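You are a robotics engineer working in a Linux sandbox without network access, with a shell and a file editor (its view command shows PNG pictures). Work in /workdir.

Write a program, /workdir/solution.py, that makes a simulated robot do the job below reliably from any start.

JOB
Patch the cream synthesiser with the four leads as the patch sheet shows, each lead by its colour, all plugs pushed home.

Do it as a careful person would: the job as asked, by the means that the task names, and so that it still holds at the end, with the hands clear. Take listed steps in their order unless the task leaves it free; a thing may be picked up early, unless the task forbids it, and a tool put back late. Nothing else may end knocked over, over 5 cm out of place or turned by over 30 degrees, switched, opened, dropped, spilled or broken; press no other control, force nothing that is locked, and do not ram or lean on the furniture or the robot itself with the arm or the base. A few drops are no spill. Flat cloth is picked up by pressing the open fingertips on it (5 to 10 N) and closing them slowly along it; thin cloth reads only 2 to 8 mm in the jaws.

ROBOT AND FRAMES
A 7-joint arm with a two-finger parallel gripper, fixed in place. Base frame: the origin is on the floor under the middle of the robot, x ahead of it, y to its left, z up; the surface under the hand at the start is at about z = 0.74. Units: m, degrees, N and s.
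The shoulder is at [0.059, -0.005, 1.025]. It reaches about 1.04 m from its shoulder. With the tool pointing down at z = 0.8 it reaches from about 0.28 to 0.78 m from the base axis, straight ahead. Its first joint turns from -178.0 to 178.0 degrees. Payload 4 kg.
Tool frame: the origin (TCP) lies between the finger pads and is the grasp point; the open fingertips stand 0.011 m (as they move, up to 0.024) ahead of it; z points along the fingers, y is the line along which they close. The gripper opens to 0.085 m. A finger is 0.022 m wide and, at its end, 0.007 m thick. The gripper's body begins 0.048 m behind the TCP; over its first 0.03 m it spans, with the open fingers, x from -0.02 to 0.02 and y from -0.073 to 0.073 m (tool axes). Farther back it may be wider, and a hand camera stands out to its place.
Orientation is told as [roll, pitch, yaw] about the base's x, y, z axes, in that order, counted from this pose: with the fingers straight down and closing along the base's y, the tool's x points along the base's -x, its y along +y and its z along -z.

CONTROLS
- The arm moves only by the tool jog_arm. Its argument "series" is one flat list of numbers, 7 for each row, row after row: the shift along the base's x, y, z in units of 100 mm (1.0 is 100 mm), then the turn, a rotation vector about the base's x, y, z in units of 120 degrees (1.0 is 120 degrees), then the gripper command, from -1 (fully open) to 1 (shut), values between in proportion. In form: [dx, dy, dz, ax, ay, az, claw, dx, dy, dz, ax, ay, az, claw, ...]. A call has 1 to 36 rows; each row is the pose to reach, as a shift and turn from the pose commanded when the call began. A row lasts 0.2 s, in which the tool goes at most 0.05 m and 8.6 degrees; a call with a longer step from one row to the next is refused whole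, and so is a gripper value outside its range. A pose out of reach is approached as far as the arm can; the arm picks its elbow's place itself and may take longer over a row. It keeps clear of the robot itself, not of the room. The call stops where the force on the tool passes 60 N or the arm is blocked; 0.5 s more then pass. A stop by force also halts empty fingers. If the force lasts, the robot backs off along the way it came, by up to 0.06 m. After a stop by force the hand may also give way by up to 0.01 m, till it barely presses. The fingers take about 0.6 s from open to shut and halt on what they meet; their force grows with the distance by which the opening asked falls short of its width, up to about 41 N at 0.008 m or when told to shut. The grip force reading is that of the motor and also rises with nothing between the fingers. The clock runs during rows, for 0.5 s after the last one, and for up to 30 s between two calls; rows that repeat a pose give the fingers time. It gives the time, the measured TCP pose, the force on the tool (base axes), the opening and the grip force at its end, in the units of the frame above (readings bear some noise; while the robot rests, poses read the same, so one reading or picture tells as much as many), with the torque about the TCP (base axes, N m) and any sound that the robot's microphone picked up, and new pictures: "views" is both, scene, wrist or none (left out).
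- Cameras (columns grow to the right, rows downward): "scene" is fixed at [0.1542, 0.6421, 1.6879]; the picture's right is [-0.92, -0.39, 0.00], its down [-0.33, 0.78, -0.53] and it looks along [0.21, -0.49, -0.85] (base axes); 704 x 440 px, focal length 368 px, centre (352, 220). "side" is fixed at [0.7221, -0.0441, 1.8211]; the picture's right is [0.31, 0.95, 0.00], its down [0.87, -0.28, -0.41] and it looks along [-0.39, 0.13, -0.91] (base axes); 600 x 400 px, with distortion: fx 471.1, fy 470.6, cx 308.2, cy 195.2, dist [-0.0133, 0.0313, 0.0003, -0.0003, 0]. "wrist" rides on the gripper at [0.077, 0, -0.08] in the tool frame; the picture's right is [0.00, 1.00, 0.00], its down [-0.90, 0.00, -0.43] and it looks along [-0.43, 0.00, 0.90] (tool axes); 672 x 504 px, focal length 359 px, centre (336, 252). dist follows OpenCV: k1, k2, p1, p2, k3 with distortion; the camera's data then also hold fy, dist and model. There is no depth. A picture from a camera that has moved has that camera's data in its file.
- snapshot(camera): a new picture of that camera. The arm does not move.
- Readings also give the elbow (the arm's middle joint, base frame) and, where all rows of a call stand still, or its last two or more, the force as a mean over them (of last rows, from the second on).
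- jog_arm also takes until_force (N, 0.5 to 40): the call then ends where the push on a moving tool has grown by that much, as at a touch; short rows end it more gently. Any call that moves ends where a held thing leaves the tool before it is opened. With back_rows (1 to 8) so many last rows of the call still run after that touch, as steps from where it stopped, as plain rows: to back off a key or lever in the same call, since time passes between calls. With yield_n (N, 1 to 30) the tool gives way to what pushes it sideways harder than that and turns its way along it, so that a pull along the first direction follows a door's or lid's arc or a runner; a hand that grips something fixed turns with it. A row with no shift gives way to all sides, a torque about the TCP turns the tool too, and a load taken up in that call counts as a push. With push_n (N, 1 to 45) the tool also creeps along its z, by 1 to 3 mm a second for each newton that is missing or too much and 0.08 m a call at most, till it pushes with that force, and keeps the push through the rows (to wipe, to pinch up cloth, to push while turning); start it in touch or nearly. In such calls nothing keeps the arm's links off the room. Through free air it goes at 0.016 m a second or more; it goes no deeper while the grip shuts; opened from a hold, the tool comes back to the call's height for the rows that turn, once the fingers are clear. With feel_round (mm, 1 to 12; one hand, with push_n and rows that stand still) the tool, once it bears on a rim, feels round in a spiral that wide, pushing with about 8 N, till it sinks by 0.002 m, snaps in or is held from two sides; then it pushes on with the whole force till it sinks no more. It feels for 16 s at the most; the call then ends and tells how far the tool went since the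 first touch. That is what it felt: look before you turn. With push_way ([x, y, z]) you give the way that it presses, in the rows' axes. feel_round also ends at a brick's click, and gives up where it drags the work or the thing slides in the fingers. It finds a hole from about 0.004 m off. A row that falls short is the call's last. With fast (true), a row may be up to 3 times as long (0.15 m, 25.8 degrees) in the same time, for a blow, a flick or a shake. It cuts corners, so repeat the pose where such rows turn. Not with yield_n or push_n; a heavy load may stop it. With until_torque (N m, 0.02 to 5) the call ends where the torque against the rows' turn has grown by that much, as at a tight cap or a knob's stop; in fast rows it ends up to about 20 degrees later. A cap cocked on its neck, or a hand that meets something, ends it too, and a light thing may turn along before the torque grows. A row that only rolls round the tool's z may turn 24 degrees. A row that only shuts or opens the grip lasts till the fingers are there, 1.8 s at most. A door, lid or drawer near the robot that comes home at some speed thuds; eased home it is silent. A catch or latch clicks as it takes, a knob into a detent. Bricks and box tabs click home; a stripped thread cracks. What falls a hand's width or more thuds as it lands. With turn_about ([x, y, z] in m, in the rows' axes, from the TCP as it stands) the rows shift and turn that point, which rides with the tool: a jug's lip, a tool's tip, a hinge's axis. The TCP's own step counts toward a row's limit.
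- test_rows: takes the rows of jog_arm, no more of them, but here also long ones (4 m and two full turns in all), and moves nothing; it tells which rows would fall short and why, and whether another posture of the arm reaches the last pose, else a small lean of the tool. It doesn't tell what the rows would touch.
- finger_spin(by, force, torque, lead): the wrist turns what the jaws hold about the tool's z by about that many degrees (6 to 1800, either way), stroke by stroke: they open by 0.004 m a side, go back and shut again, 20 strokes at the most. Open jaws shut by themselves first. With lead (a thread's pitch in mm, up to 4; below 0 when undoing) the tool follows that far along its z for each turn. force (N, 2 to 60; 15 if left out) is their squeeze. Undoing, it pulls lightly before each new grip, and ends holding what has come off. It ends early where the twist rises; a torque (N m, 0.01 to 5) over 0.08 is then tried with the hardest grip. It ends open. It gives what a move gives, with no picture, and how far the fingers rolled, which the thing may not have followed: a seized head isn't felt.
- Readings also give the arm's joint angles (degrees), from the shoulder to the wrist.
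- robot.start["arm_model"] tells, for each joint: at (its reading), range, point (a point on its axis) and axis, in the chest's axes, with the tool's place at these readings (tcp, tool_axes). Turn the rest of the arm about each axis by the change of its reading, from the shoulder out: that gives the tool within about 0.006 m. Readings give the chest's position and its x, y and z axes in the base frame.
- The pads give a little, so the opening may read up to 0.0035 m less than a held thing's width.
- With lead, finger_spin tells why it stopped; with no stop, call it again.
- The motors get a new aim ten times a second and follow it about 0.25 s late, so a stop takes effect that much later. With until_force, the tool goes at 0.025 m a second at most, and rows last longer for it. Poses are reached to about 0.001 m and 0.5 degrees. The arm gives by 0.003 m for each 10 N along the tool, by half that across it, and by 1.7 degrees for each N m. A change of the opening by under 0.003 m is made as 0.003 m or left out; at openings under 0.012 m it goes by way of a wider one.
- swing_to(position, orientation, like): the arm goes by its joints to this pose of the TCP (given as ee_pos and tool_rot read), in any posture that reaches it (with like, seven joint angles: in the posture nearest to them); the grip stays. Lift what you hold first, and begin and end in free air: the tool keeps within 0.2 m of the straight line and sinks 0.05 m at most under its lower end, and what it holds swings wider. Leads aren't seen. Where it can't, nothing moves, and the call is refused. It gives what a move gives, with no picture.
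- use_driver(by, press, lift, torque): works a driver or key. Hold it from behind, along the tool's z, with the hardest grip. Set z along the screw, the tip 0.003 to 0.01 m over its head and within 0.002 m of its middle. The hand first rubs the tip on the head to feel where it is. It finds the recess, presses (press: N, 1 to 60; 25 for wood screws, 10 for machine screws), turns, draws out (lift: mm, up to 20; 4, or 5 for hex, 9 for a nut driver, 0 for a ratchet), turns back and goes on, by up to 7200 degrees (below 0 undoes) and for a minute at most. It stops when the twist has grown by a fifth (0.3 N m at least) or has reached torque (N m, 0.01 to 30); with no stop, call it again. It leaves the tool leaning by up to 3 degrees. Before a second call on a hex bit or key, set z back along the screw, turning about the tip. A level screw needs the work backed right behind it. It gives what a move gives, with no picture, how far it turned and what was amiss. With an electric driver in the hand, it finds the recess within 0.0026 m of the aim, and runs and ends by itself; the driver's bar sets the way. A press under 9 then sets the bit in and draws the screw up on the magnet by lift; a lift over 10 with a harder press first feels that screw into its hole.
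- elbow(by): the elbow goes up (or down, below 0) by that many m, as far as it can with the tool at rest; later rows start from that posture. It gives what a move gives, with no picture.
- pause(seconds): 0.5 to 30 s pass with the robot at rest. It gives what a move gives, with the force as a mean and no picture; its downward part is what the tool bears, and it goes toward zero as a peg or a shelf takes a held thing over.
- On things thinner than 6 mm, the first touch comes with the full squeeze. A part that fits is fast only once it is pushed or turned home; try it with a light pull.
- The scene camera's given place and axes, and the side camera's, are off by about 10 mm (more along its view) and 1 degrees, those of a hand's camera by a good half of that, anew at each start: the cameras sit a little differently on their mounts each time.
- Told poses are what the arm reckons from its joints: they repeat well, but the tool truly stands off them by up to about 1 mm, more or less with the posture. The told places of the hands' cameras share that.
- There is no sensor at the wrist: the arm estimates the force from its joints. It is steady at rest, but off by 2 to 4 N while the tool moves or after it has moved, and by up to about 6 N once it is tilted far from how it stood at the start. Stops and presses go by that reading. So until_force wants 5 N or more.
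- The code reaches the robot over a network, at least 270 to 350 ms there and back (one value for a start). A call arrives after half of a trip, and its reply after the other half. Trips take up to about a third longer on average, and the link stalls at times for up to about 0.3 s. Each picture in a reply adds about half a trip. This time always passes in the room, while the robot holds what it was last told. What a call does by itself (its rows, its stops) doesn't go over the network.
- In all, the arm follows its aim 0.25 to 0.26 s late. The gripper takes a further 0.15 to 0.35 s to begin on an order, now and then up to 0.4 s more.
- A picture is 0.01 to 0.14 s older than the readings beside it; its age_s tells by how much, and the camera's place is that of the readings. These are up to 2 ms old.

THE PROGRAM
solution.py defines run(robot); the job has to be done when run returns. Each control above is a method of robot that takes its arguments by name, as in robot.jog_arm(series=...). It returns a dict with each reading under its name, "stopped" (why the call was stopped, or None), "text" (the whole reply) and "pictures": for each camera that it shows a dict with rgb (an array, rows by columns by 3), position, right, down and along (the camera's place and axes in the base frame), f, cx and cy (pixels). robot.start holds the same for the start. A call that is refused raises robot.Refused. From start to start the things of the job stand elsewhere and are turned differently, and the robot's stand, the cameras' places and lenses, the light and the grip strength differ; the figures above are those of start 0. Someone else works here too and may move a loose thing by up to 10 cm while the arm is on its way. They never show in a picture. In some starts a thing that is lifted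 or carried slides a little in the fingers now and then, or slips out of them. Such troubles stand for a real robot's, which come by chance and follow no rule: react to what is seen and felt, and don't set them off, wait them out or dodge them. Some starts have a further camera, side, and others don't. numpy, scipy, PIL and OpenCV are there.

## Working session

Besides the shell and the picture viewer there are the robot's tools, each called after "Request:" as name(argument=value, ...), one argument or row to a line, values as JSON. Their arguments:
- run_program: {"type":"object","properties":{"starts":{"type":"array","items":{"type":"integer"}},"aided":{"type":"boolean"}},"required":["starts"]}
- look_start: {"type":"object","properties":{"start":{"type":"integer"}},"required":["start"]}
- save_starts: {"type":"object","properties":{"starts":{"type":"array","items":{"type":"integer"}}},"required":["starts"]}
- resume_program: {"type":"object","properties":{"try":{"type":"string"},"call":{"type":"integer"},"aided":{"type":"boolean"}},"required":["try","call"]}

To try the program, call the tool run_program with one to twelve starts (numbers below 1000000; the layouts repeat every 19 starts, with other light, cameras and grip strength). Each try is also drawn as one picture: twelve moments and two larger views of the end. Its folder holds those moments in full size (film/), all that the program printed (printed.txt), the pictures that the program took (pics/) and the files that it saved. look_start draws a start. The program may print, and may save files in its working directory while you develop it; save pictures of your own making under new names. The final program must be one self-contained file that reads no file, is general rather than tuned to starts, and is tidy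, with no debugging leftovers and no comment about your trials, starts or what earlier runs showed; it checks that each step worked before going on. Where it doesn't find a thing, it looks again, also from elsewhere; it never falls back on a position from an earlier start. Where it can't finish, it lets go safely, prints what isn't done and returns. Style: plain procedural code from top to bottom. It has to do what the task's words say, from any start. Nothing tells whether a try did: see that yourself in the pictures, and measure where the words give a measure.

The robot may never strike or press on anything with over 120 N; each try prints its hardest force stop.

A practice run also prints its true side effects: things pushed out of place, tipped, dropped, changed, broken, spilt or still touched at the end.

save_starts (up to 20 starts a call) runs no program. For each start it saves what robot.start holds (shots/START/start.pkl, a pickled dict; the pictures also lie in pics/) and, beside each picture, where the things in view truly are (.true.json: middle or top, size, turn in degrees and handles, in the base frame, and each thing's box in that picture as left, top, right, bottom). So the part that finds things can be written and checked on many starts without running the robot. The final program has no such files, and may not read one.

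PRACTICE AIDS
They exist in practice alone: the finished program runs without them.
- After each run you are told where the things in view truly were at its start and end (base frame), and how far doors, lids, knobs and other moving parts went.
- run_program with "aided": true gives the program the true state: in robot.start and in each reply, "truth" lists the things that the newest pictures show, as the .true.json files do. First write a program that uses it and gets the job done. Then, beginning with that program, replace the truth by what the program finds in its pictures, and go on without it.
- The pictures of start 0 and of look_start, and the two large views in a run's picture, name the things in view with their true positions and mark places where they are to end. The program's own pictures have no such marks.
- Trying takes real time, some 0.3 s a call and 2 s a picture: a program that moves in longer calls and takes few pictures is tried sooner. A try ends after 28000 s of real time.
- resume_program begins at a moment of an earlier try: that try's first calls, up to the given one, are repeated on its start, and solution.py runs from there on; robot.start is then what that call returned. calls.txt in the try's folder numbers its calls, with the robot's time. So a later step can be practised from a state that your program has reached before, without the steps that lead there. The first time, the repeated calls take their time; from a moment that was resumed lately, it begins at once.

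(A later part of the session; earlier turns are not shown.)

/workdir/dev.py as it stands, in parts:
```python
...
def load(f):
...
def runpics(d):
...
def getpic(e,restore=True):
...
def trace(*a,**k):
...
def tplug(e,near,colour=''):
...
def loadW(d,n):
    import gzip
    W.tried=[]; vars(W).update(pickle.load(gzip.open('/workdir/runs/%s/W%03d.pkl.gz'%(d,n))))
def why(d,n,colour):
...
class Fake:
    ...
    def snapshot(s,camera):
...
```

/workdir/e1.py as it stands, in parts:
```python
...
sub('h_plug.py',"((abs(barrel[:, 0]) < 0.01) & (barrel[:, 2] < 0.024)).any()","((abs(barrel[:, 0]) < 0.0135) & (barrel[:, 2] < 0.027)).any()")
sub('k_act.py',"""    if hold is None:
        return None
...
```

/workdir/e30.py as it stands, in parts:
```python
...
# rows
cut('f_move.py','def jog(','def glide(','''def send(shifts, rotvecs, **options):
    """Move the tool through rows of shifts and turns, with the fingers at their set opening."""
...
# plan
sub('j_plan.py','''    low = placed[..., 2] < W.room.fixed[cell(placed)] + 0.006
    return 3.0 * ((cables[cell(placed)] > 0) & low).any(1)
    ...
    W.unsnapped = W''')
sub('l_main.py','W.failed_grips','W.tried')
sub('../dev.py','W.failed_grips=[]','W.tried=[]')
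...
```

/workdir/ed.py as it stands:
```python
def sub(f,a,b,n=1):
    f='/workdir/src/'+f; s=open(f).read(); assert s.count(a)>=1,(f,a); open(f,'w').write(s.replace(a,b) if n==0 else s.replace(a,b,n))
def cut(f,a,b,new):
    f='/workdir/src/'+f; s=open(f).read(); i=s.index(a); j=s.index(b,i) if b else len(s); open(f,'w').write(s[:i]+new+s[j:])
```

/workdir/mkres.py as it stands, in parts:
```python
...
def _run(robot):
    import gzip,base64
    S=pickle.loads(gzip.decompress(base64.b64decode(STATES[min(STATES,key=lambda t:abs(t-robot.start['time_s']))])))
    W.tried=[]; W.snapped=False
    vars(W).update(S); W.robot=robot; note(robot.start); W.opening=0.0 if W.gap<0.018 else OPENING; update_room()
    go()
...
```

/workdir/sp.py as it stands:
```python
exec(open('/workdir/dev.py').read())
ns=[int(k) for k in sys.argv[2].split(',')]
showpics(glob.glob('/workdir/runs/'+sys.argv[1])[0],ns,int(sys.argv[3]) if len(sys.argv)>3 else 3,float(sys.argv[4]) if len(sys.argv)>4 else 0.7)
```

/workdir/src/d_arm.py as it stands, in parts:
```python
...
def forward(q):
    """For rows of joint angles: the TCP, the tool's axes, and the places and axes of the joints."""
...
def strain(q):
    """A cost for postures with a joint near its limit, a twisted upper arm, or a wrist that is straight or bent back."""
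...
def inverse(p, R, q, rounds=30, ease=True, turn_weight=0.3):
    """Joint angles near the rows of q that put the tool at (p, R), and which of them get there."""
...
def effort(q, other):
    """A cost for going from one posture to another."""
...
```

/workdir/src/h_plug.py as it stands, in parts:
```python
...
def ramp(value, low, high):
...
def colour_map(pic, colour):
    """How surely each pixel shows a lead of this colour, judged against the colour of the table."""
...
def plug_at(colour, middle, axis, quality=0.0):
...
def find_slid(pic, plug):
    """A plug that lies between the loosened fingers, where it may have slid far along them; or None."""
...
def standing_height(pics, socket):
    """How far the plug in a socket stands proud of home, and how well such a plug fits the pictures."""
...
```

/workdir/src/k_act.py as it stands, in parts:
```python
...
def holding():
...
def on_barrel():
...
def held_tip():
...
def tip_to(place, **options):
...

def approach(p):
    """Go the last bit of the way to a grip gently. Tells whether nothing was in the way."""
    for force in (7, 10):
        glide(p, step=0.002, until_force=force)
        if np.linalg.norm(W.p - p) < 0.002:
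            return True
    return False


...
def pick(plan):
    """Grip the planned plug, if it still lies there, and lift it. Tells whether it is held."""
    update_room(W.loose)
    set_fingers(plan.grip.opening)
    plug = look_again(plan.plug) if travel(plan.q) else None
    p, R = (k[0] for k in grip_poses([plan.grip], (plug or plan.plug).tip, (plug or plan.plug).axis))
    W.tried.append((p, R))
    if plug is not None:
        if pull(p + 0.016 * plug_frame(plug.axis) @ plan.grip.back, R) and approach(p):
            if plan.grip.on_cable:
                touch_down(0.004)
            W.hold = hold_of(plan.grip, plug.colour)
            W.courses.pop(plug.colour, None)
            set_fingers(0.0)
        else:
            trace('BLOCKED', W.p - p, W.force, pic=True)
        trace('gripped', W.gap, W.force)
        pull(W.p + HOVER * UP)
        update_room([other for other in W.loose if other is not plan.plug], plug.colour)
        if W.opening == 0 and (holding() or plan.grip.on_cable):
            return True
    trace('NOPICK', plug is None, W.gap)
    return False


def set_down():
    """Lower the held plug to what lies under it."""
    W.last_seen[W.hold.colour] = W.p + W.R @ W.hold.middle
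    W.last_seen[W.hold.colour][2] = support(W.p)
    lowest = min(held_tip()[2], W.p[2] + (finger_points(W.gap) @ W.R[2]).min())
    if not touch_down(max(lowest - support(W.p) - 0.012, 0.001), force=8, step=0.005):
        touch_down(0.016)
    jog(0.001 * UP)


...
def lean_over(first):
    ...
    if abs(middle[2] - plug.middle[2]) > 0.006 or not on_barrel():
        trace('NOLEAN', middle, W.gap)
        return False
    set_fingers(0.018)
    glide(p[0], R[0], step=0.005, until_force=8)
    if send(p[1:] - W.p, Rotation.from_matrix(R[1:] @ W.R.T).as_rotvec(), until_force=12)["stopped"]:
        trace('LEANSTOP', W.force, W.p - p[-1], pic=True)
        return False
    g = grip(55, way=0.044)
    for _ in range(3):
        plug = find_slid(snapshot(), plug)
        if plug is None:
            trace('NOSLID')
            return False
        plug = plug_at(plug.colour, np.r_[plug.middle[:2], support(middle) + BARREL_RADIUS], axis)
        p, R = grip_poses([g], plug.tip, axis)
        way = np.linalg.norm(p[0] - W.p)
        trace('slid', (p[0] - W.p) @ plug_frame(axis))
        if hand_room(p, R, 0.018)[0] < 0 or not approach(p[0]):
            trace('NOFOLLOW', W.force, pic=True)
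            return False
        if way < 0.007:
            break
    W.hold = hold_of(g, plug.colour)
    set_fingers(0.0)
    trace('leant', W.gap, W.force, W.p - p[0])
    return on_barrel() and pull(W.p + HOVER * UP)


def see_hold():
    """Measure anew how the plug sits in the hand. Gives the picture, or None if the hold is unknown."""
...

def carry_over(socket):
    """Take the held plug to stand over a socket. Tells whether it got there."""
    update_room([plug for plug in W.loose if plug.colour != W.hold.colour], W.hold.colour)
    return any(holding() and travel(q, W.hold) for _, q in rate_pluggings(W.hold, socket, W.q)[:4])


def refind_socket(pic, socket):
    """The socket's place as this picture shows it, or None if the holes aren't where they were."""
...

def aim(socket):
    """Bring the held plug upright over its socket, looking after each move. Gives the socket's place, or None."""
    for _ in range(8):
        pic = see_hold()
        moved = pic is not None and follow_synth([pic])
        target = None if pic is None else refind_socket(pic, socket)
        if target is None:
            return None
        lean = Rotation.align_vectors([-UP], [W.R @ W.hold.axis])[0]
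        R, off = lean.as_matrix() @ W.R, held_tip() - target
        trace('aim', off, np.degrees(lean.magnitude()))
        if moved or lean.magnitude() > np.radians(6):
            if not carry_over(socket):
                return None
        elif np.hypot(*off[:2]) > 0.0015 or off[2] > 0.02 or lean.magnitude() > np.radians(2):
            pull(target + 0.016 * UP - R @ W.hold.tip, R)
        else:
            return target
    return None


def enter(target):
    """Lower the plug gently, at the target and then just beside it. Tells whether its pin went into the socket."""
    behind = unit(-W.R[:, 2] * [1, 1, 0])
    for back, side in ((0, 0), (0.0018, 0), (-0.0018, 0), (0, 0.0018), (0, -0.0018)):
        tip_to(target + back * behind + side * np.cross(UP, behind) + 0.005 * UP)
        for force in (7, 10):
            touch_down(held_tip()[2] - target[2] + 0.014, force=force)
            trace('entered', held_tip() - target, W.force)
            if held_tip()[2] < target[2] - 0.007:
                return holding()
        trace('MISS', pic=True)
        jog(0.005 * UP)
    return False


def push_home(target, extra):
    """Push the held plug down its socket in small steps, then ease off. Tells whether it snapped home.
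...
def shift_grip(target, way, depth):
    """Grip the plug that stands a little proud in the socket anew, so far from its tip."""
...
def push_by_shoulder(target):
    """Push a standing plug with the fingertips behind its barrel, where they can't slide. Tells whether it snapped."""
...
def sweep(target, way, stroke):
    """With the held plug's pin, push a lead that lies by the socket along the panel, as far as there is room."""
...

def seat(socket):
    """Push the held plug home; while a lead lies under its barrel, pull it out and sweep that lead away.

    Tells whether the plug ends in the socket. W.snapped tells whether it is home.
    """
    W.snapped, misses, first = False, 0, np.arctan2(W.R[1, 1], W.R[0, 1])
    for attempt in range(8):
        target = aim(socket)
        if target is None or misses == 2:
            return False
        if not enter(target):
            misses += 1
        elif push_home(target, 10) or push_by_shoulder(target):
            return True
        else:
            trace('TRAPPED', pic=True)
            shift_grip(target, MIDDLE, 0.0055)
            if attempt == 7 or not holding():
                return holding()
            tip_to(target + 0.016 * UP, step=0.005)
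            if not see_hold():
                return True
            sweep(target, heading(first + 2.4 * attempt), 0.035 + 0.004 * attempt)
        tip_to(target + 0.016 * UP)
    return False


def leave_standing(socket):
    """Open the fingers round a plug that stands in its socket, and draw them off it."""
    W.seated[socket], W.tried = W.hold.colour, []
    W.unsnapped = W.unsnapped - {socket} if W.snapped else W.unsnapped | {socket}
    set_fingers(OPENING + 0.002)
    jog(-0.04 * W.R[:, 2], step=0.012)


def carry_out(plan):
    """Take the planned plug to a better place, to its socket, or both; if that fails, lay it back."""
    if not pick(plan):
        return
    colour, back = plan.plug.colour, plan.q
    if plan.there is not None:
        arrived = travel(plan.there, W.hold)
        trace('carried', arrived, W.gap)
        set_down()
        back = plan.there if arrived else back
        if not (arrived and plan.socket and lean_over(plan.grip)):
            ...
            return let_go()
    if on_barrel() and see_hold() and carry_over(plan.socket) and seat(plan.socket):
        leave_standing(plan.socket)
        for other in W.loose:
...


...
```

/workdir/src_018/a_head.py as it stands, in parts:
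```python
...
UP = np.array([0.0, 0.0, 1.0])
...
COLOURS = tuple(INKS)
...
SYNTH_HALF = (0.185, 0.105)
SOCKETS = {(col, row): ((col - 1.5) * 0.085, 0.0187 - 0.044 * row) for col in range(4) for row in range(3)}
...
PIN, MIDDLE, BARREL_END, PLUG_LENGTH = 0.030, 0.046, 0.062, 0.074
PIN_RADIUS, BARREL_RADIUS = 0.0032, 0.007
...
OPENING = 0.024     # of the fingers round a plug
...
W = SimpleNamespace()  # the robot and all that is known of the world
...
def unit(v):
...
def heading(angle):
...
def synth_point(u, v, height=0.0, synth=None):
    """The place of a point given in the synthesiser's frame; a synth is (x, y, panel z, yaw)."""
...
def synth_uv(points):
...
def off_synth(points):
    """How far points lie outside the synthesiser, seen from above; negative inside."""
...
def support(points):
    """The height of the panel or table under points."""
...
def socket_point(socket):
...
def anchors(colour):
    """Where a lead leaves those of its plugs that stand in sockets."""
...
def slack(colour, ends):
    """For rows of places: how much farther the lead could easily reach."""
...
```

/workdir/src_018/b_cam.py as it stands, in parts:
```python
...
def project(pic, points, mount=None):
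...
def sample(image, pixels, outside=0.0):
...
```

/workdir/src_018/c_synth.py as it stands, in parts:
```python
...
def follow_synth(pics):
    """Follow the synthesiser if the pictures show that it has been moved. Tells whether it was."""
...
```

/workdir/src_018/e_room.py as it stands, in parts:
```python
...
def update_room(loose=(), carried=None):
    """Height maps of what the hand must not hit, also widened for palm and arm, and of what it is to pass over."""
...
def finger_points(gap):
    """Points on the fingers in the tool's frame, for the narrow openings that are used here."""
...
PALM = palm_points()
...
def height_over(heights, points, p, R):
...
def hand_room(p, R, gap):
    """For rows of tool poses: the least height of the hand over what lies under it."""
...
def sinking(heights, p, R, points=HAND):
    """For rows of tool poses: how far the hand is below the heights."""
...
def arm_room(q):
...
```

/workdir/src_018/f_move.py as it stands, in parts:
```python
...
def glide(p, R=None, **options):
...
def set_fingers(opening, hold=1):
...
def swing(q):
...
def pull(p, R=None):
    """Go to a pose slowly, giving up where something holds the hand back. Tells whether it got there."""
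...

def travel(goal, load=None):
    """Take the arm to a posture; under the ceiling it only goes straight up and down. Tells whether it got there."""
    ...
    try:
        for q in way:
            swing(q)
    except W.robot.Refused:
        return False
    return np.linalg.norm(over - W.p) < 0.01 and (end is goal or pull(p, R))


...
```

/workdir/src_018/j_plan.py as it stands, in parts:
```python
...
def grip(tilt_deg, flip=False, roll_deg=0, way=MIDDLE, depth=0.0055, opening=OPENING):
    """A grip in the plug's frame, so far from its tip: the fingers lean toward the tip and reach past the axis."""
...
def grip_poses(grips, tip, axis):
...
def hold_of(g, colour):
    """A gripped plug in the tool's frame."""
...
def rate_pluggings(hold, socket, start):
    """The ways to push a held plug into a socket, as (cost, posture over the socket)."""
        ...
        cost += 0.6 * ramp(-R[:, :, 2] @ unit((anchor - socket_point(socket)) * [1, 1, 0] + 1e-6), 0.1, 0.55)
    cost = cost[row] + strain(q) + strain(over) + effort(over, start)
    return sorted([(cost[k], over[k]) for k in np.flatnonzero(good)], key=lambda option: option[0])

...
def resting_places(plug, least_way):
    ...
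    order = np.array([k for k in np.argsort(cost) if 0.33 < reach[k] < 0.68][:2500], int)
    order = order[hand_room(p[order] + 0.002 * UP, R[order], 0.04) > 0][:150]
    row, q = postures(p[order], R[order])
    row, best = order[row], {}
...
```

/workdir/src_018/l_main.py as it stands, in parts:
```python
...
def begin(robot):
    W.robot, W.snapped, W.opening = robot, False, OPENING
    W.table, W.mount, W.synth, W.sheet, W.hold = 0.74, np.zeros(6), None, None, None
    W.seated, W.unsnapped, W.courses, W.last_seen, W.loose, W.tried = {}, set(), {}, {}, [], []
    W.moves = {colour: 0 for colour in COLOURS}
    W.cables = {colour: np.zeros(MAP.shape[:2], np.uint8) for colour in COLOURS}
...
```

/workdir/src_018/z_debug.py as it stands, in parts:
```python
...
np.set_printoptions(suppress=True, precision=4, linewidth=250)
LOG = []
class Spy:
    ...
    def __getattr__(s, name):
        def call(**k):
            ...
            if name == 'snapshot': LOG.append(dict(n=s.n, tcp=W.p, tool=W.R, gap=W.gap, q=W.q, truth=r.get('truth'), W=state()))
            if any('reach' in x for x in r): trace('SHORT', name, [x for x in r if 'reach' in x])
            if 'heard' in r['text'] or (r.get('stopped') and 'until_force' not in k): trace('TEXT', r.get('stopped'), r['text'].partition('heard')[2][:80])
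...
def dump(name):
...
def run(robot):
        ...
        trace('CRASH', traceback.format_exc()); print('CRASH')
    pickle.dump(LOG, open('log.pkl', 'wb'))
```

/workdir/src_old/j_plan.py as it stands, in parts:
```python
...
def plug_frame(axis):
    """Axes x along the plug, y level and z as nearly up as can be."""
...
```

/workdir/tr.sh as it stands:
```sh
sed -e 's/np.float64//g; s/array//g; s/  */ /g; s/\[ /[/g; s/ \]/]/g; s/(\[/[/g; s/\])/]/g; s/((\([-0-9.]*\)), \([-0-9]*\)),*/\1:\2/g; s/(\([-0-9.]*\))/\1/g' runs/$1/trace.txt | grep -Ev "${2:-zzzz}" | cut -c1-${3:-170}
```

```bash
cd /workdir && cat > e2.py <<'E'
from ed import *
sub('k_act.py','''def set_down():''','''def clear_corner(margin=0.01):
    """A half-patched lead that lies round a corner of the synthesiser would catch under it: lift it out over there."""
    corners, colour = np.array([(u, v) for u in (-1, 1) for v in (-1, 1)]) * SYNTH_HALF, W.hold.colour
    tail = W.hold.tip - PLUG_LENGTH * W.hold.axis
    hull = cv2.convexHull(np.float32([*W.lay, synth_uv(W.p + W.R @ tail), *(SOCKETS[s] for s in W.patch[colour])]))
    inside = [cv2.pointPolygonTest(hull, tuple(corner), True) for corner in corners]
    if not anchors(colour) or max(inside) < -margin:
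        return
    corner = corners[np.argmax(inside)]
    tails = np.array([synth_point(*(corner + out * np.sign(corner)), height)
                      for out in (0.05, 0.03, 0.01) for height in np.r_[0.25:0.07:-0.03]])
    p, R = tails - W.R @ tail, np.tile(W.R, (len(tails), 1, 1))
    q, good = inverse(p, R, np.tile(W.q, (len(tails), 1)))
    good &= (slack(colour, tails) > 0.02) & (np.minimum(hand_room(p, R, W.gap), arm_room(q)) > 0.02)
    done = any(travel(q[k], W.hold) for k in np.flatnonzero(good & (sinking(W.room.ceiling, p, R) == 0))[:3])
    trace('corner', max(inside), corner, good.sum(), done, np.round([*synth_uv(W.p + W.R @ tail), (W.p + W.R @ tail - W.synth[:3])[2]], 2), W.force)


def set_down():''')
sub('k_act.py','''            W.courses.pop(plug.colour, None)
            set_fingers(0.0)''','''            W.lay = [*zip(*W.courses.pop(plug.colour, ((), ()))[:2]), synth_uv(plug.middle)]
            set_fingers(0.0)''')
sub('k_act.py','''def carry_over(socket):
    """Take the held plug to stand over a socket. Tells whether it got there."""
    update_room([plug for plug in W.loose if plug.colour != W.hold.colour], W.hold.colour)
''','''def carry_over(socket, margin=0.01):
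    """Take the held plug to stand over a socket. Tells whether it got there."""
    update_room([plug for plug in W.loose if plug.colour != W.hold.colour], W.hold.colour)
    clear_corner(margin)
''')
cut('k_act.py','def aim(socket):','def enter(','''def aim(socket):
    """Bring the held plug upright over its socket, looking after each move. Gives the socket's place, or None.

    If the synthesiser has moved, the lead may have caught and towed it, so it is followed only once.
    """
    followed = False
    for k in range(8):
        pic = see_hold()
        moved = pic is not None and follow_synth([pic])
        target = None if pic is None else refind_socket(pic, socket)
        if moved and not followed:
            followed = carry_over(socket, margin=1.0)
            if followed:
                continue
        if target is None or moved:
            return None
        lean = Rotation.align_vectors([-UP], [W.R @ W.hold.axis])[0]
        R, off = lean.as_matrix() @ W.R, held_tip() - target
        trace('aim', off, np.degrees(lean.magnitude()))
        if lean.magnitude() > np.radians(6):
            if not carry_over(socket, margin=-1.0):
                return None
        elif np.hypot(*off[:2]) > max(0.0015, 0.0006 * k) or off[2] > 0.02 or lean.magnitude() > np.radians(2):
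            pull(target + 0.016 * UP - R @ W.hold.tip, R)
        else:
            return target
    return None


''')
sub('k_act.py','''    if plan.there is not None:
        arrived =''','''    if plan.there is not None:
        if np.linalg.norm(forward(plan.there[None])[0][0] - W.p) > 0.08:
            clear_corner()
        arrived =''')
sub('k_act.py','''def approach(p):
    """Go the last bit of the way to a grip gently. Tells whether nothing was in the way."""
    for force in (7, 10):
        glide(p, step''','''def approach(p, R=None):
    """Go the last bit of the way to a grip gently. Tells whether nothing was in the way."""
    for force in (7, 10):
        glide(p, R, step''')
cut('k_act.py',"    g = grip(55, way=0.044)\n","    W.hold = hold_of(g, plug.colour)",'''    grips = [grip(tilt, way=0.044) for tilt in (55, 50, 45)]
    for _ in range(3):
        plug = find_slid(snapshot(), plug)
        if plug is None:
            trace('NOSLID')
            return False
        plug = plug_at(plug.colour, np.r_[plug.middle[:2], support(middle) + BARREL_RADIUS], axis)
        p, R = grip_poses(grips, plug.tip, axis)
        free = height_over(W.room.fingers, np.r_[PALM, finger_points(0.018)], p, R) > 0
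        k = np.argmax(free + (hand_room(p, R, 0.018) > 0) / 2)
        way = np.linalg.norm(p[k] - W.p)
        trace('slid', (p[k] - W.p) @ plug_frame(axis), free, k)
        if not (free[k] and approach(p[k], R[k])):
            trace('NOFOLLOW', W.force, pic=True)
            return False
        if way < 0.007:
            break
''')
sub('k_act.py',"""    W.hold = hold_of(g, plug.colour)
    set_fingers(0.0)
    trace('leant', W.gap, W.force, W.p - p[0])""","""    W.hold = hold_of(grips[k], plug.colour)
    set_fingers(0.0)
    trace('leant', W.gap, W.force, W.p - p[k])""")
sub('j_plan.py',"""    order = order[hand_room(p[order] + 0.002 * UP, R[order], 0.04) > 0][:150]
""","""    order = order[hand_room(p[order] + 0.002 * UP, R[order], 0.04) > 0][:400]
    cost[order] += 0.8 * (hand_room(p[order] + 0.002 * UP - 0.02 * axes[order], R[order], OPENING) < 0)  # it may slide back
    order = order[np.argsort(cost[order])][:150]
""")
sub('l_main.py',"W.table, W.mount, W.synth, W.sheet, W.hold = 0.74, np.zeros(6), None, None, None","W.table, W.mount, W.synth, W.sheet, W.hold, W.lay = 0.74, np.zeros(6), None, None, None, []")
E
python3 e2.py && cat > t39.py <<'E'
exec(open('dev.py').read())
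import re
for d in sorted(glob.glob('runs/018_*')):
    tr=open(d+'/trace.txt').read().splitlines(); P=None
    for i,l in enumerate(tr):
        if 'NOFOLLOW' in l:
            P=P or runpics(d); m=int(tr[i-1].split()[0])
            k=max(int(re.findall(r'W(\d+)',f)[0]) for f in glob.glob(d+'/W*.gz') if int(re.findall(r'W(\d+)',f)[0])<m)
            loadW(d[5:],k); pic=getpic(P[m]); c=W.hold.colour
            mine=min([p for p in W.loose if p.colour==c],key=lambda p:np.linalg.norm(p.middle-pic['tcp']))
            update_room([p for p in W.loose if p is not mine],c)
            R0=pic['tool']; axis=unit(R0[:,2]*[1,1,0]); h=hold_of(grip(55,depth=0.0035),c)
            plug=plug_at(c,pic['tcp']+R0@h.middle,axis); plug.middle[2]=support(plug.middle)+BARREL_RADIUS; plug=plug_at(c,plug.middle,axis)
            f=find_slid(pic,plug)
            if f is None: print('none'); continue
            plug=plug_at(c,np.r_[f.middle[:2],support(plug.middle)+BARREL_RADIUS],axis)
            p,R=grip_poses([grip(t,way=0.044) for t in (55,50,45)],plug.tip,axis)
            print(d[9:],m,round(f.quality,2),round(np.degrees(np.arccos(f.axis@axis))),np.round(((p[0]-pic['tcp'])@plug_frame(axis))*1000),np.round(1000*height_over(W.room.fingers,np.r_[PALM,finger_points(0.018)],p,R)),np.round(1000*hand_room(p,R,0.018)))
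E
python3 t39.py
```

```text
start19 524 0.77 11 [-6.  0. -2.] [1. 1. 1.] [-34. -24.  -6.]
start20 103 0.76 10 [-56.  -1.  -1.] [-29. -19.  -1.] [-34. -24. -14.]
start21 285 0.84 14 [-2.  1. -3.] [2. 2. 2.] [-6.  2.  2.]
start21 327 0.84 7 [-11.   3.  -2.] [2. 2. 2.] [-13.   2.   2.]
start22 103 0.87 19 [-4. -0. -0.] [1. 1. 1.] [-6.  1.  1.]
start23 475 0.82 28 [ 4.  5. -3.] [2. 2. 2.] [-8.  1.  2.]
start25 223 0.79 13 [-6.  0. -2.] [1. 1. 1.] [-13.  -1.   1.]
start25 264 0.75 7 [-20.   2.  -2.] [-8.  1.  1.] [-20.  -1.   1.]
start26 192 0.81 18 [-11.   2.   0.] [1. 1. 1.] [-6.  1.  1.]
start26 229 0.72 5 [-11.   3.  -2.] [-8.  1.  1.] [-20.  -1.   1.]
start28 346 0.8 15 [-4. -1. -2.] [1. 1. 1.] [-13.   1.   1.]
start29 300 0.84 18 [-17.   3.   0.] [1. 1. 1.] [-6.  1.  1.]
start29 442 0.84 16 [-2.  2. -2.] [1. 1. 1.] [1. 1. 1.]
start30 326 0.83 7 [ 0. -0. -2.] [1. 1. 1.] [1. 1. 1.]
start31 112 0.84 18 [-7.  0. -0.] [2. 2. 2.] [-6.  2.  2.]
start36 355 0.86 11 [-2.  1. -3.] [2. 2. 2.] [-13.   2.   2.]
```

```bash
cd /workdir && cat > e3.py <<'E'
from ed import *
sub('k_act.py','def carry_over(socket, margin=0.01):','def carry_over(socket):')
sub('k_act.py','    clear_corner(margin)\n','')
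sub('k_act.py','''        if moved and not followed:
            followed = carry_over(socket, margin=1.0)
            if followed:
                continue
''','''        if moved and not followed:
            clear_corner(margin=1.0)
            followed = carry_over(socket)
            if followed:
                continue
''')
sub('k_act.py','carry_over(socket, margin=-1.0)','carry_over(socket)')
sub('k_act.py','''    corner = corners[np.argmax(inside)]
''','''    corner = corners[np.argmax(inside)]
    update_room(carried=colour)
''')
sub('k_act.py','''    if on_barrel() and see_hold() and carry_over(plan.socket) and seat(plan.socket):
''','''    seen = on_barrel() and see_hold()
    if seen:
        clear_corner()
    if seen and carry_over(plan.socket) and seat(plan.socket):
''')
E
python3 e3.py; cat > c1.py <<'E'
def go():
    W.lay=[*zip(*W.courses.pop('red',((),()))[:2]),(-0.31,0.04)]
    if W.p[0]>0 and off_synth(W.p)>0.05:
        W.lay=[(-0.128,0.019),(-0.15,0.152),(-0.31,0.04)]
        see_hold(); clear_corner(); W.robot.snapshot(camera='scene'); snapshot(); carry_over((1,0))
    else:
        W.lay=[(-0.128,0.019),(-0.15,0.152),(-0.31,0.04)]
    trace('force',W.force); W.robot.snapshot(camera='scene')
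    trace('seat',seat((1,0))); W.robot.snapshot(camera='scene')
E
python3 mkres.py c1.py 018_start26:269 018_start26:278
```

```text
1923 solution.py
```

Request:
resume_program(
  try="018_start26",
  call=269,
  aided=true,
)

```text
start 26: the program ran to its end; ended at 703 s after 20 calls; force stops 0; side effects: ps red a is still touched; ps blue is still touched; picture: runs/019_start26/film.png
truly, at the start (base frame, m): red patch lead middle [0.497, 0.423, 0.744]; red patch plug middle [0.367, 0.453, 0.747], turned 74.0 degrees; red patch plug middle [0.382, 0.491, 0.747], turned -117.0 degrees; blue patch lead middle [0.52, -0.123, 0.744]; blue patch plug middle [0.386, -0.116, 0.747], turned 84.0 degrees; blue patch plug middle [0.395, -0.077, 0.747], turned -108.0 degrees; yellow patch lead middle [0.455, -0.209, 0.744]; yellow patch plug middle [0.322, -0.221, 0.747], turned 93.0 degrees; yellow patch plug middle [0.324, -0.181, 0.747], turned -100.0 degrees; green patch lead middle [0.498, -0.288, 0.744]; green patch plug middle [0.365, -0.302, 0.747], turned 95.0 degrees; green patch plug middle [0.367, -0.262, 0.747], turned -99.0 degrees; patch synthesiser oscillator knob middle [0.449, 0.31, 0.807], turned to 135.0 degrees (shut 0.0, open 270.0); patch synthesiser filter knob middle [0.465, 0.226, 0.807], turned to 135.0 degrees (shut 0.0, open 270.0); patch synthesiser middle [0.411, 0.172, 0.77], turned -79.0 degrees; patch synthesiser modulator knob middle [0.482, 0.143, 0.807], turned to 135.0 degrees (shut 0.0, open 270.0)
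truly, at the end (base frame, m): red patch lead middle [0.369, 0.222, 0.885]; red patch plug middle [0.42, 0.217, 0.805], turned -109.0 degrees; red patch plug middle [0.403, 0.301, 0.805], turned -44.0 degrees; blue patch lead middle [0.433, 0.163, 0.829]; blue patch plug middle [0.377, 0.209, 0.805], turned -103.0 degrees; blue patch plug middle [0.453, 0.051, 0.805], turned 118.0 degrees; yellow patch lead middle [0.455, -0.209, 0.744]; yellow patch plug middle [0.322, -0.221, 0.747], turned 93.0 degrees; yellow patch plug middle [0.324, -0.181, 0.747], turned -100.0 degrees; green patch lead middle [0.498, -0.288, 0.744]; green patch plug middle [0.365, -0.302, 0.747], turned 95.0 degrees; green patch plug middle [0.367, -0.262, 0.747], turned -99.0 degrees; patch synthesiser filter knob middle [0.465, 0.226, 0.807], turned to 135.0 degrees (shut 0.0, open 270.0); patch synthesiser middle [0.411, 0.172, 0.77], turned -79.0 degrees; patch synthesiser modulator knob middle [0.482, 0.143, 0.807], turned to 135.0 degrees (shut 0.0, open 270.0); patch synthesiser oscillator knob middle [0.449, 0.31, 0.807], turned to 135.0 degrees (shut 0.0, open 270.0)
truly, parts that move: patch synthesiser oscillator knob turns from 0 (shut) to 270 (open) degrees: 135 at the start, 135 to 135 on the way, 135 at the end; patch synthesiser filter knob turns from 0 (shut) to 270 (open) degrees: 135 at the start, 135 to 135 on the way, 135 at the end; patch synthesiser modulator knob turns from 0 (shut) to 270 (open) degrees: 135 at the start, 135 to 135 on the way, 135 at the end; patch synthesiser amplifier knob turns from 0 (shut) to 270 (open) degrees: 135 at the start, 135 to 135 on the way, 135 at the end
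```

Request:
resume_program(
  try="018_start26",
  call=278,
  aided=true,
)

```text
start 26: the program ran to its end; ended at 698 s after 7 calls; force stops 0; side effects: ps red a is still touched; ps red is still touched; picture: runs/020_start26/film.png
truly, at the start (base frame, m): red patch lead middle [0.497, 0.423, 0.744]; red patch plug middle [0.367, 0.453, 0.747], turned 74.0 degrees; red patch plug middle [0.382, 0.491, 0.747], turned -117.0 degrees; blue patch lead middle [0.52, -0.123, 0.744]; blue patch plug middle [0.386, -0.116, 0.747], turned 84.0 degrees; blue patch plug middle [0.395, -0.077, 0.747], turned -108.0 degrees; yellow patch lead middle [0.455, -0.209, 0.744]; yellow patch plug middle [0.322, -0.221, 0.747], turned 93.0 degrees; yellow patch plug middle [0.324, -0.181, 0.747], turned -100.0 degrees; green patch lead middle [0.498, -0.288, 0.744]; green patch plug middle [0.365, -0.302, 0.747], turned 95.0 degrees; green patch plug middle [0.367, -0.262, 0.747], turned -99.0 degrees; patch synthesiser oscillator knob middle [0.449, 0.31, 0.807], turned to 135.0 degrees (shut 0.0, open 270.0); patch synthesiser filter knob middle [0.465, 0.226, 0.807], turned to 135.0 degrees (shut 0.0, open 270.0); patch synthesiser middle [0.411, 0.172, 0.77], turned -79.0 degrees; patch synthesiser modulator knob middle [0.482, 0.143, 0.807], turned to 135.0 degrees (shut 0.0, open 270.0)
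truly, at the end (base frame, m): red patch lead middle [0.434, 0.157, 0.853]; red patch plug middle [0.392, 0.136, 0.89], turned -125.0 degrees; red patch plug middle [0.384, 0.218, 0.805], turned -40.0 degrees; blue patch lead middle [0.423, 0.083, 0.835]; blue patch plug middle [0.363, 0.124, 0.805], turned -99.0 degrees; yellow patch lead middle [0.455, -0.209, 0.744]; yellow patch plug middle [0.322, -0.221, 0.747], turned 93.0 degrees; yellow patch plug middle [0.324, -0.181, 0.747], turned -100.0 degrees; green patch lead middle [0.498, -0.288, 0.744]; green patch plug middle [0.365, -0.302, 0.747], turned 95.0 degrees; green patch plug middle [0.367, -0.262, 0.747], turned -99.0 degrees; patch synthesiser filter knob middle [0.45, 0.147, 0.807], turned to 135.0 degrees (shut 0.0, open 270.0); patch synthesiser modulator knob middle [0.472, 0.065, 0.807], turned to 135.0 degrees (shut 0.0, open 270.0); patch synthesiser middle [0.399, 0.09, 0.77], turned -75.0 degrees; patch synthesiser oscillator knob middle [0.428, 0.229, 0.807], turned to 135.0 degrees (shut 0.0, open 270.0); patch synthesiser amplifier knob middle [0.494, -0.017, 0.807], turned to 135.0 degrees (shut 0.0, open 270.0)
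truly, parts that move: patch synthesiser oscillator knob turns from 0 (shut) to 270 (open) degrees: 135 at the start, 135 to 135 on the way, 135 at the end; patch synthesiser filter knob turns from 0 (shut) to 270 (open) degrees: 135 at the start, 135 to 135 on the way, 135 at the end; patch synthesiser modulator knob turns from 0 (shut) to 270 (open) degrees: 135 at the start, 135 to 135 on the way, 135 at the end; patch synthesiser amplifier knob turns from 0 (shut) to 270 (open) degrees: 135 at the start, 135 to 135 on the way, 135 at the end
```

```bash
cd /workdir; sh tr.sh 019_start26 'zzz' 170; echo; sh tr.sh 020_start26 'zzz' 170; cat runs/020_start26/calls.txt | tail -8
```

```text
1 0 hold 0.9047 [0.0294 0. 0.0586] 49.0135
3 673 corner 0.0184 [-0.185 0.105] 18 True [-0.23 0.15 0.25] [1.4 -0.3 -1.3]
7 683 force [1.9 -2.1 0.2]
9 683 hold 0.8687 [0.0312 0.0009 0.0577] 47.3758
9 683 holes 6 True
9 683 offset [-0.0007 0.0003 0.] 6
9 683 aim [0.0015 -0.0016 0.0541] 1.4741
11 688 hold 0.8725 [0.0312 0.0011 0.0579] 47.0761
11 688 holes 7 True
11 688 offset [-0.0006 0.0007 0.] 7
11 688 aim [0.0001 -0.0009 0.0165] 0.5087
13 693 entered [-0.0001 0.0002 -0.0108] [2.2 -0.5 3.1]
17 699 TEXT None : snap
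18 701 pushed True [8.8:12 5.3:10 3.1:12 1.4:15] [0.0001 0.0003 -0.0296] [0.3 -2.9 21.4]
19 702 seat True

0 0 force [1.4 8.9 -12.]
2 0 hold 0.8731 [0.0301 0.0008 0.0586] 48.5533
2 0 MOVED 0.24368836 False [-0.0238 -0.0811 0. 0.1047]
2 0 holes 3 True
2 0 offset [0.0005 -0. 0.] 3
3 691 corner 0.0184 [-0.185 0.105] 18 True [-0.24 0.15 0.25] [2.6 -1.6 -0.7]
6 696 hold 0.8227 [0.03 0.0005 0.0582] 48.8556
6 696 MOVED 0.3120549 True [0.0113 -0.001 0. -0.0438]
6 696 holes 5 True
6 696 offset [0.0001 0. 0.] 6
6 696 seat False
278 686.1 s swing_to
279 686.5 s snapshot
280 687.1 s snapshot
281 690.9 s swing_to
282 693.3 s swing_to
283 695.5 s swing_to
284 695.9 s snapshot
285 697.2 s snapshot
```

```bash
cd /workdir && cat > e4.py <<'E'
from ed import *
cut('k_act.py','def aim(socket):','        lean = Rotation','''def aim(socket):
    """Bring the held plug upright over its socket, looking after each move. Gives the socket's place, or None.

    If the synthesiser has moved, the lead may have caught and towed it, so it isn't followed far.
    """
    moves = 0
    for k in range(8):
        pic = see_hold()
        moved = pic is not None and follow_synth([pic])
        moves += moved
        if moved and moves < 3:
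            clear_corner(margin=1.0)
            if carry_over(socket):
                continue
        target = None if pic is None or moved else refind_socket(pic, socket)
        if target is None:
            return None
''')
sub('k_act.py','''    return any(holding() and travel(q, W.hold) for _, q in rate_pluggings(W.hold, socket, W.q)[:4])
''','''    for _, q in rate_pluggings(W.hold, socket, W.q)[:4]:
        if holding() and travel(q, W.hold):
            return True
        if taut(W.hold):
            clear_corner(margin=1.0)
    return False
''')
sub('f_move.py','''        for q in way:
            swing(q)
''','''        for q in way:
            swing(q)
            if taut(load):
                trace('TAUT', W.force, pic=True)
                return False
''')
sub('f_move.py','''def travel(goal''','''def taut(load):
    """Whether the lead of a carried plug pulls at the synthesiser."""
    return load is not None and bool(anchors(load.colour)) and np.linalg.norm(W.force) > 10


def travel(goal''')
sub('z_debug.py',"            if any('reach'","            if name == 'swing_to': SW.append(np.linalg.norm(r['force']))\n            if any('reach'")
sub('z_debug.py',"LOG = []","LOG = []; SW = []")
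sub('z_debug.py',"    pickle.dump(LOG,","    trace('swingforce', np.round(np.sort(SW)[-5:], 1))\n    pickle.dump(LOG,")
E
python3 e4.py; sh tr.sh 018_start29 'hold|holes|offset|again|aim|entered|gripped|lifted|carried True|known|stops so far|swept|wires|survey|leant|slid' 150 | awk '$1>=480 && $1<=720'
```

```text
482 1145 pushed False [9.1:8 6.7:9 5.0:14 4.5:18 3.5:23] [0.0011 -0.0017 -0.0275] [-4.6 -4.9 30.6]
487 1151 shifted 0.067 0.0073
495 1163 pushed False [8.1:7 8.1:13 8.0:19 7.4:24 7.1:29 6.7:34 5.8:38 5.5:46] [0.0001 0.0006 -0.0255] [-6.1 -0.5 48.3]
497 1164 TRAPPED
501 1170 shifted 0.046 0.0135
503 1173 sweep [0.9648 0.263 0.] 25
520 1199 pushed False [11.6:15 8.3:14 6.2:16 4.8:19 4.3:24 2.8:27] [0.0005 -0.0022 -0.0282] [-4.2 -5.2 28.5]
525 1206 shifted 0.067 0.0073
532 1216 pushed False [9.0:8 8.9:14 8.9:20 8.3:24 8.0:30 7.7:38 7.1:42] [0.0008 0.0006 -0.0239] [-5.6 -2.5 43.2]
534 1218 TRAPPED
538 1223 shifted 0.046 0.0135
540 1226 sweep [-0.8891 0.4577 0.] 27
554 1248 pushed False [8.8:9 5.8:9 5.1:12 4.6:18 3.4:23] [0.0005 -0.0008 -0.0276] [-5.1 -2.5 27.6]
559 1254 shifted 0.067 0.0073
567 1266 pushed False [9.0:9 8.9:16 8.7:21 8.6:26 8.2:31 8.2:36 7.7:42 6.3:47] [0.0006 0.0003 -0.0247] [-7. -2.2 50.2]
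569 1267 TRAPPED
573 1273 shifted 0.046 0.014
575 1276 sweep [0.3465 -0.9381 0.] 29
589 1298 pushed False [8.6:9 6.0:8 5.1:13 4.8:18 4.4:23] [0.0008 -0.0011 -0.0266] [-6.5 -1.6 28.5]
594 1305 shifted 0.067 0.0073
602 1317 pushed False [8.9:8 8.9:15 8.6:19 8.1:25 7.8:32 6.7:35 6.5:41 4.7:45] [-0.0004 0.0014 -0.0263] [-8. 1.5 48.7]
604 1318 TRAPPED
608 1324 shifted 0.046 0.0135
610 1327 sweep [0.3782 0.9257 0.] 31
624 1350 pushed False [9.1:11 6.2:9 4.9:12 4.5:17 4.1:24] [0.0005 -0.001 -0.0269] [-2. -4.7 28.4]
629 1356 shifted 0.067 0.0073
637 1368 pushed False [9.0:10 9.0:17 8.5:24 8.0:27 7.2:32 6.8:37 5.6:41 3.8:43] [-0.0001 0.0031 -0.0272] [-5.7 1.5 44.9]
639 1370 TRAPPED
643 1376 shifted 0.046 0.014
645 1380 sweep [-0.9042 -0.4272 0.] 33
663 1407 pushed False [8.3:8 5.4:9 5.0:14 4.6:20 4.1:26] [0.0005 -0.001 -0.0269] [-3.6 -3.2 32.]
668 1414 shifted 0.067 0.0073
676 1426 pushed False [9.1:7 9.0:14 9.1:19 8.7:25 8.0:32 6.8:35 5.5:39 3.8:43] [-0.0003 0.003 -0.0272] [-8.2 2. 46.1]
678 1427 TRAPPED
682 1433 shifted 0.046 0.014
684 1436 sweep [0.9553 -0.2957 0.] 35
698 1456 pushed False [9.2:8 6.0:9 5.4:15 4.5:21 4.0:25] [0.0002 -0.0021 -0.027] [-6.5 -3.3 32.1]
703 1463 shifted 0.067 0.0073
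711 1475 TEXT None : snap
712 1476 pushed True [8.6:8 8.6:14 8.5:20 8.0:24 7.3:30 6.3:33 5.4:39 1.9:37] [-0.0003 0.0034 -0.0292] [-7.6 2.9 45.1]
```

```bash
cd /workdir && python3 -c "
exec(open('dev.py').read())
P=runpics('runs/018_start29'); print([k for k in P if 455<k<620])
"; python3 sp.py 018_start29 470,476,497,502,508,513,545,580,615 3 0.65
```

```text
[456, 458, 463, 468, 473, 475, 487, 497, 501, 503, 507, 510, 512, 525, 534, 538, 540, 544, 547, 559, 569, 573, 575, 579, 582, 594, 604, 608, 610, 614, 617]
```

View /workdir/v/a.png

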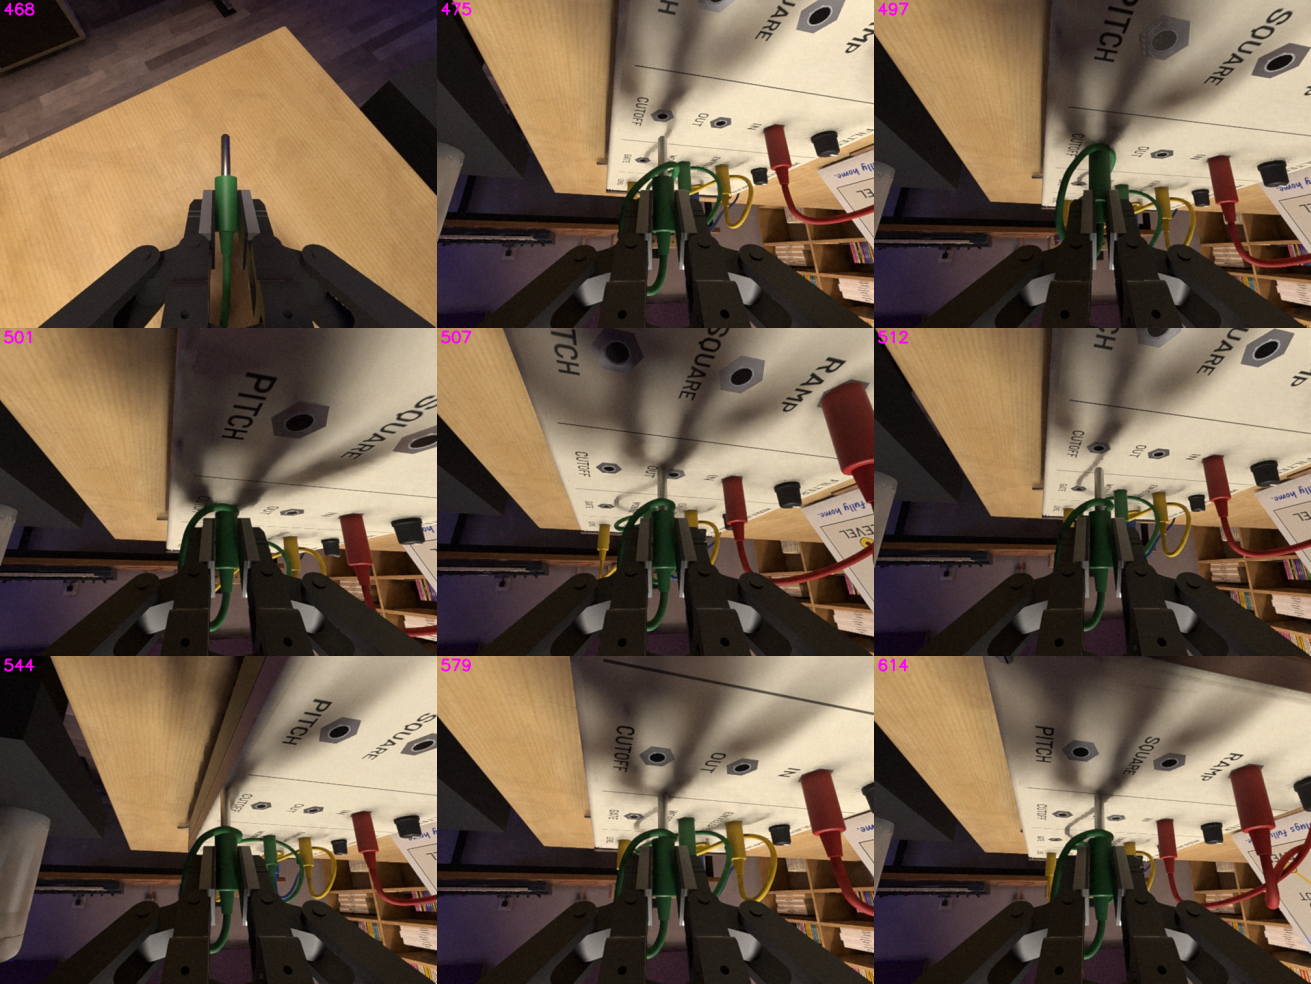

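```bash
cd /workdir && cat > t40.py <<'E'
exec(open('dev.py').read())
import re
rows=[];pins=[]
for d in sorted(glob.glob('runs/01[678]_*')):
    tr=open(d+'/trace.txt').read().splitlines(); P=runpics(d)
    for i,l in enumerate(tr):
        w=l.split()
        if len(w)>2 and w[2] in('TRAPPED','shifted') and int(w[0]) in P:
            e=P[int(w[0])]; pic=getpic(e); s=min(SOCKETS,key=lambda s:np.linalg.norm((socket_point(s)-pic['tcp']-pic['tool']@W.hold.tip)[:2]))
            t=tplug(e,socket_point(s)); h,f=standing_height([pic],s)
            if w[2]=='TRAPPED' or float(w[3])>0.05: rows.append((d[5:],w[0],w[2][0],round((t['centre'][2]-0.8053)*1000,1),round(h*1000,1),round(float(f),2)))
        if len(w)>2 and w[2]=='entered' and tr[i-1].split()[2]=='aim':
            e=P[int(tr[i-1].split()[0])]; pic=getpic(e)
            pts=pic['tcp']+(W.hold.tip-np.c_[np.r_[0.004:0.0275:0.001]]*W.hold.axis)@pic['tool'].T
            v=max(sample(colour_map(pic,c),project(pic,pts[None])).sum() for c in COLOURS)
            nxt=[x.split()[2:4] for x in tr[i:] if x.split()[2] in('TRAPPED','aim','wires')][0][0]
            pins.append((round(float(v),1),nxt=='TRAPPED',d[5:],e['n']))
for k in range(0,len(rows),3): print(*rows[k:k+3])
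print('trapped',[p[0] for p in pins if p[1]]); print('free',sorted([(p[0],p[2],p[3]) for p in pins if not p[1]])[-12:],len(pins))
E
python3 t40.py | tr -d "',"
```

```text
(016_start8 531 T 3.7 np.float64(3.5) 0.58) (016_start8 553 T 7.7 np.float64(7.5) 0.61) (016_start8 577 T 6.7 np.float64(7.0) 0.62)
(016_start8 598 T 6.7 np.float64(6.0) 0.61) (016_start8 620 T 5.7 np.float64(4.5) 0.6) (016_start8 641 T 4.7 np.float64(4.0) 0.35)
(016_start8 681 T 2.7 np.float64(19.5) 0.29) (017_start16 456 s 3.7 np.float64(3.0) 0.58) (017_start16 904 s -0.3 np.float64(13.0) 0.04)
(017_start16 905 T -0.3 np.float64(8.0) 0.08) (018_start22 413 s 2.7 np.float64(-1.5) 0.47) (018_start25 574 s 3.7 np.float64(4.0) 0.56)
(018_start25 582 T 2.7 np.float64(0.5) 0.55) (018_start25 609 s 3.7 np.float64(3.5) 0.62) (018_start25 618 T 2.7 np.float64(2.5) 0.6)
(018_start25 643 s 3.7 np.float64(3.5) 0.59) (018_start25 901 s 3.7 np.float64(2.0) 0.52) (018_start29 487 s 3.7 np.float64(3.5) 0.57)
(018_start29 497 T 2.7 np.float64(3.0) 0.56) (018_start29 525 s 3.7 np.float64(3.0) 0.62) (018_start29 534 T 2.7 np.float64(3.0) 0.57)
(018_start29 559 s 3.7 np.float64(3.5) 0.61) (018_start29 569 T 2.7 np.float64(2.5) 0.59) (018_start29 594 s 3.7 np.float64(3.0) 0.63)
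(018_start29 604 T 2.7 np.float64(2.5) 0.57) (018_start29 629 s 3.7 np.float64(3.0) 0.63) (018_start29 639 T 2.7 np.float64(1.5) 0.55)
(018_start29 668 s 3.7 np.float64(3.0) 0.62) (018_start29 678 T 2.7 np.float64(1.5) 0.55) (018_start29 703 s 3.7 np.float64(3.0) 0.63)
(018_start30 227 s 14.7 np.float64(13.0) 0.65) (018_start30 231 s 13.7 np.float64(12.5) 0.7) (018_start31 489 s 3.7 np.float64(3.0) 0.64)
(018_start31 499 T 3.7 np.float64(3.0) 0.58) (018_start31 520 s 3.7 np.float64(2.5) 0.65) (018_start31 682 s 3.7 np.float64(2.5) 0.62)
trapped [0.0 0.0 0.0 0.0 0.2 0.1 0.2 10.8 3.5 3.3 5.8 5.5 3.4 4.6 4.9 4.1 0.6]
free [(8.1 018_start36 270) (8.3 018_start25 123) (8.6 016_start5 339) (8.8 018_start30 416) (9.1 018_start21 198) (9.4 017_start16 200) (9.5 016_start0 307) (10.1 018_start25 482) (10.8 018_start28 478) (11.9 017_start15 322) (18.6 018_start23 383) (23.7 018_start23 154)] 173
```

```bash
cd /workdir && cat > e5.py <<'E'
from ed import *
cut('k_act.py','def seat(socket):','def leave_standing','''def stays_home(socket):
    """Whether a plug that has snapped is still down once the fingers are open; a lead under it lifts it again."""
    set_fingers(OPENING)
    height, fit = standing_height([snapshot()], socket)
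    trace('stays', height, fit)
    W.snapped = fit < 0.5 or height < 0.0018
    return W.snapped


def come_anew(socket):
    """Lift the held plug high, so that a loop of its lead slides off the pin, and come back from another side."""
    W.trapped.append((socket, W.R[:, 2]))
    lifts = np.c_[np.r_[0:0.27:0.01]] * UP
    tail = held_tip() + PLUG_LENGTH * UP
    pull(W.p + lifts[np.sum(slack(W.hold.colour, tail + lifts[1:]) > 0.04)])
    trace('anew', held_tip() - socket_point(socket), W.force, pic=True)
    carry_over(socket)


def seat(socket):
    """Push the held plug home; while a lead lies under its barrel, pull it out and get that lead out of the way.

    Tells whether the plug ends in the socket. W.snapped tells whether it is home.
    """
    W.snapped, misses, traps, first = False, 0, 0, np.arctan2(W.R[1, 1], W.R[0, 1])
    while misses < 2:
        target = aim(socket)
        if target is None:
            break
        if not enter(target):
            misses += 1
            tip_to(target + 0.016 * UP)
            continue
        if push_home(target, 10) or push_by_shoulder(target) and stays_home(socket):
            return True
        trace('TRAPPED', pic=True)
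        traps += 1
        shift_grip(target, MIDDLE, 0.0055)
        if traps == 9 or not holding():
            return holding()
        tip_to(target + 0.016 * UP, step=0.005)
        if not see_hold():
            return True
        if traps % 2:
            sweep(target, heading(first + 1.2 * (traps - 1)), 0.035 + 0.004 * traps)
            tip_to(target + 0.016 * UP)
        else:
            come_anew(socket)
    return False


''')
sub('j_plan.py','''    cost = cost[row] + strain(q) + strain(over) + effort(over, start)
''','''    cost += sum(3 * ramp(R[:, :, 2] @ lean, 0.6, 0.9) for at, lean in W.trapped if at == socket)
    cost = cost[row] + strain(q) + strain(over) + effort(over, start)
''')
sub('l_main.py',"    W.moves = {","    W.trapped = []\n    W.moves = {")
E
python3 e5.py; sed -i 's/W.tried=\[\]; W.snapped=False/W.tried=[]; W.snapped=False; W.trapped=[]; W.lay=[]/' mkres.py; sed -i 's/W.tried=\[\]; vars(W)/W.tried=[]; W.trapped=[]; vars(W)/' dev.py
cat > c1.py <<'E'
def go():
    s=(1,2); tip_to(socket_point(s)+0.016*UP,step=0.005); see_hold(); come_anew(s)
    trace('q',np.degrees(W.q).round())
    trace('seat',seat(s)); W.robot.snapshot(camera='scene')
E
grep -n "shifted 0.046" runs/018_start25/trace.txt; python3 mkres.py c1.py 018_start29:501 018_start25:586
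```

```text
219:586 1362 shifted 0.046 0.0141
232:622 1415 shifted 0.046 0.0141
1964 solution.py
```

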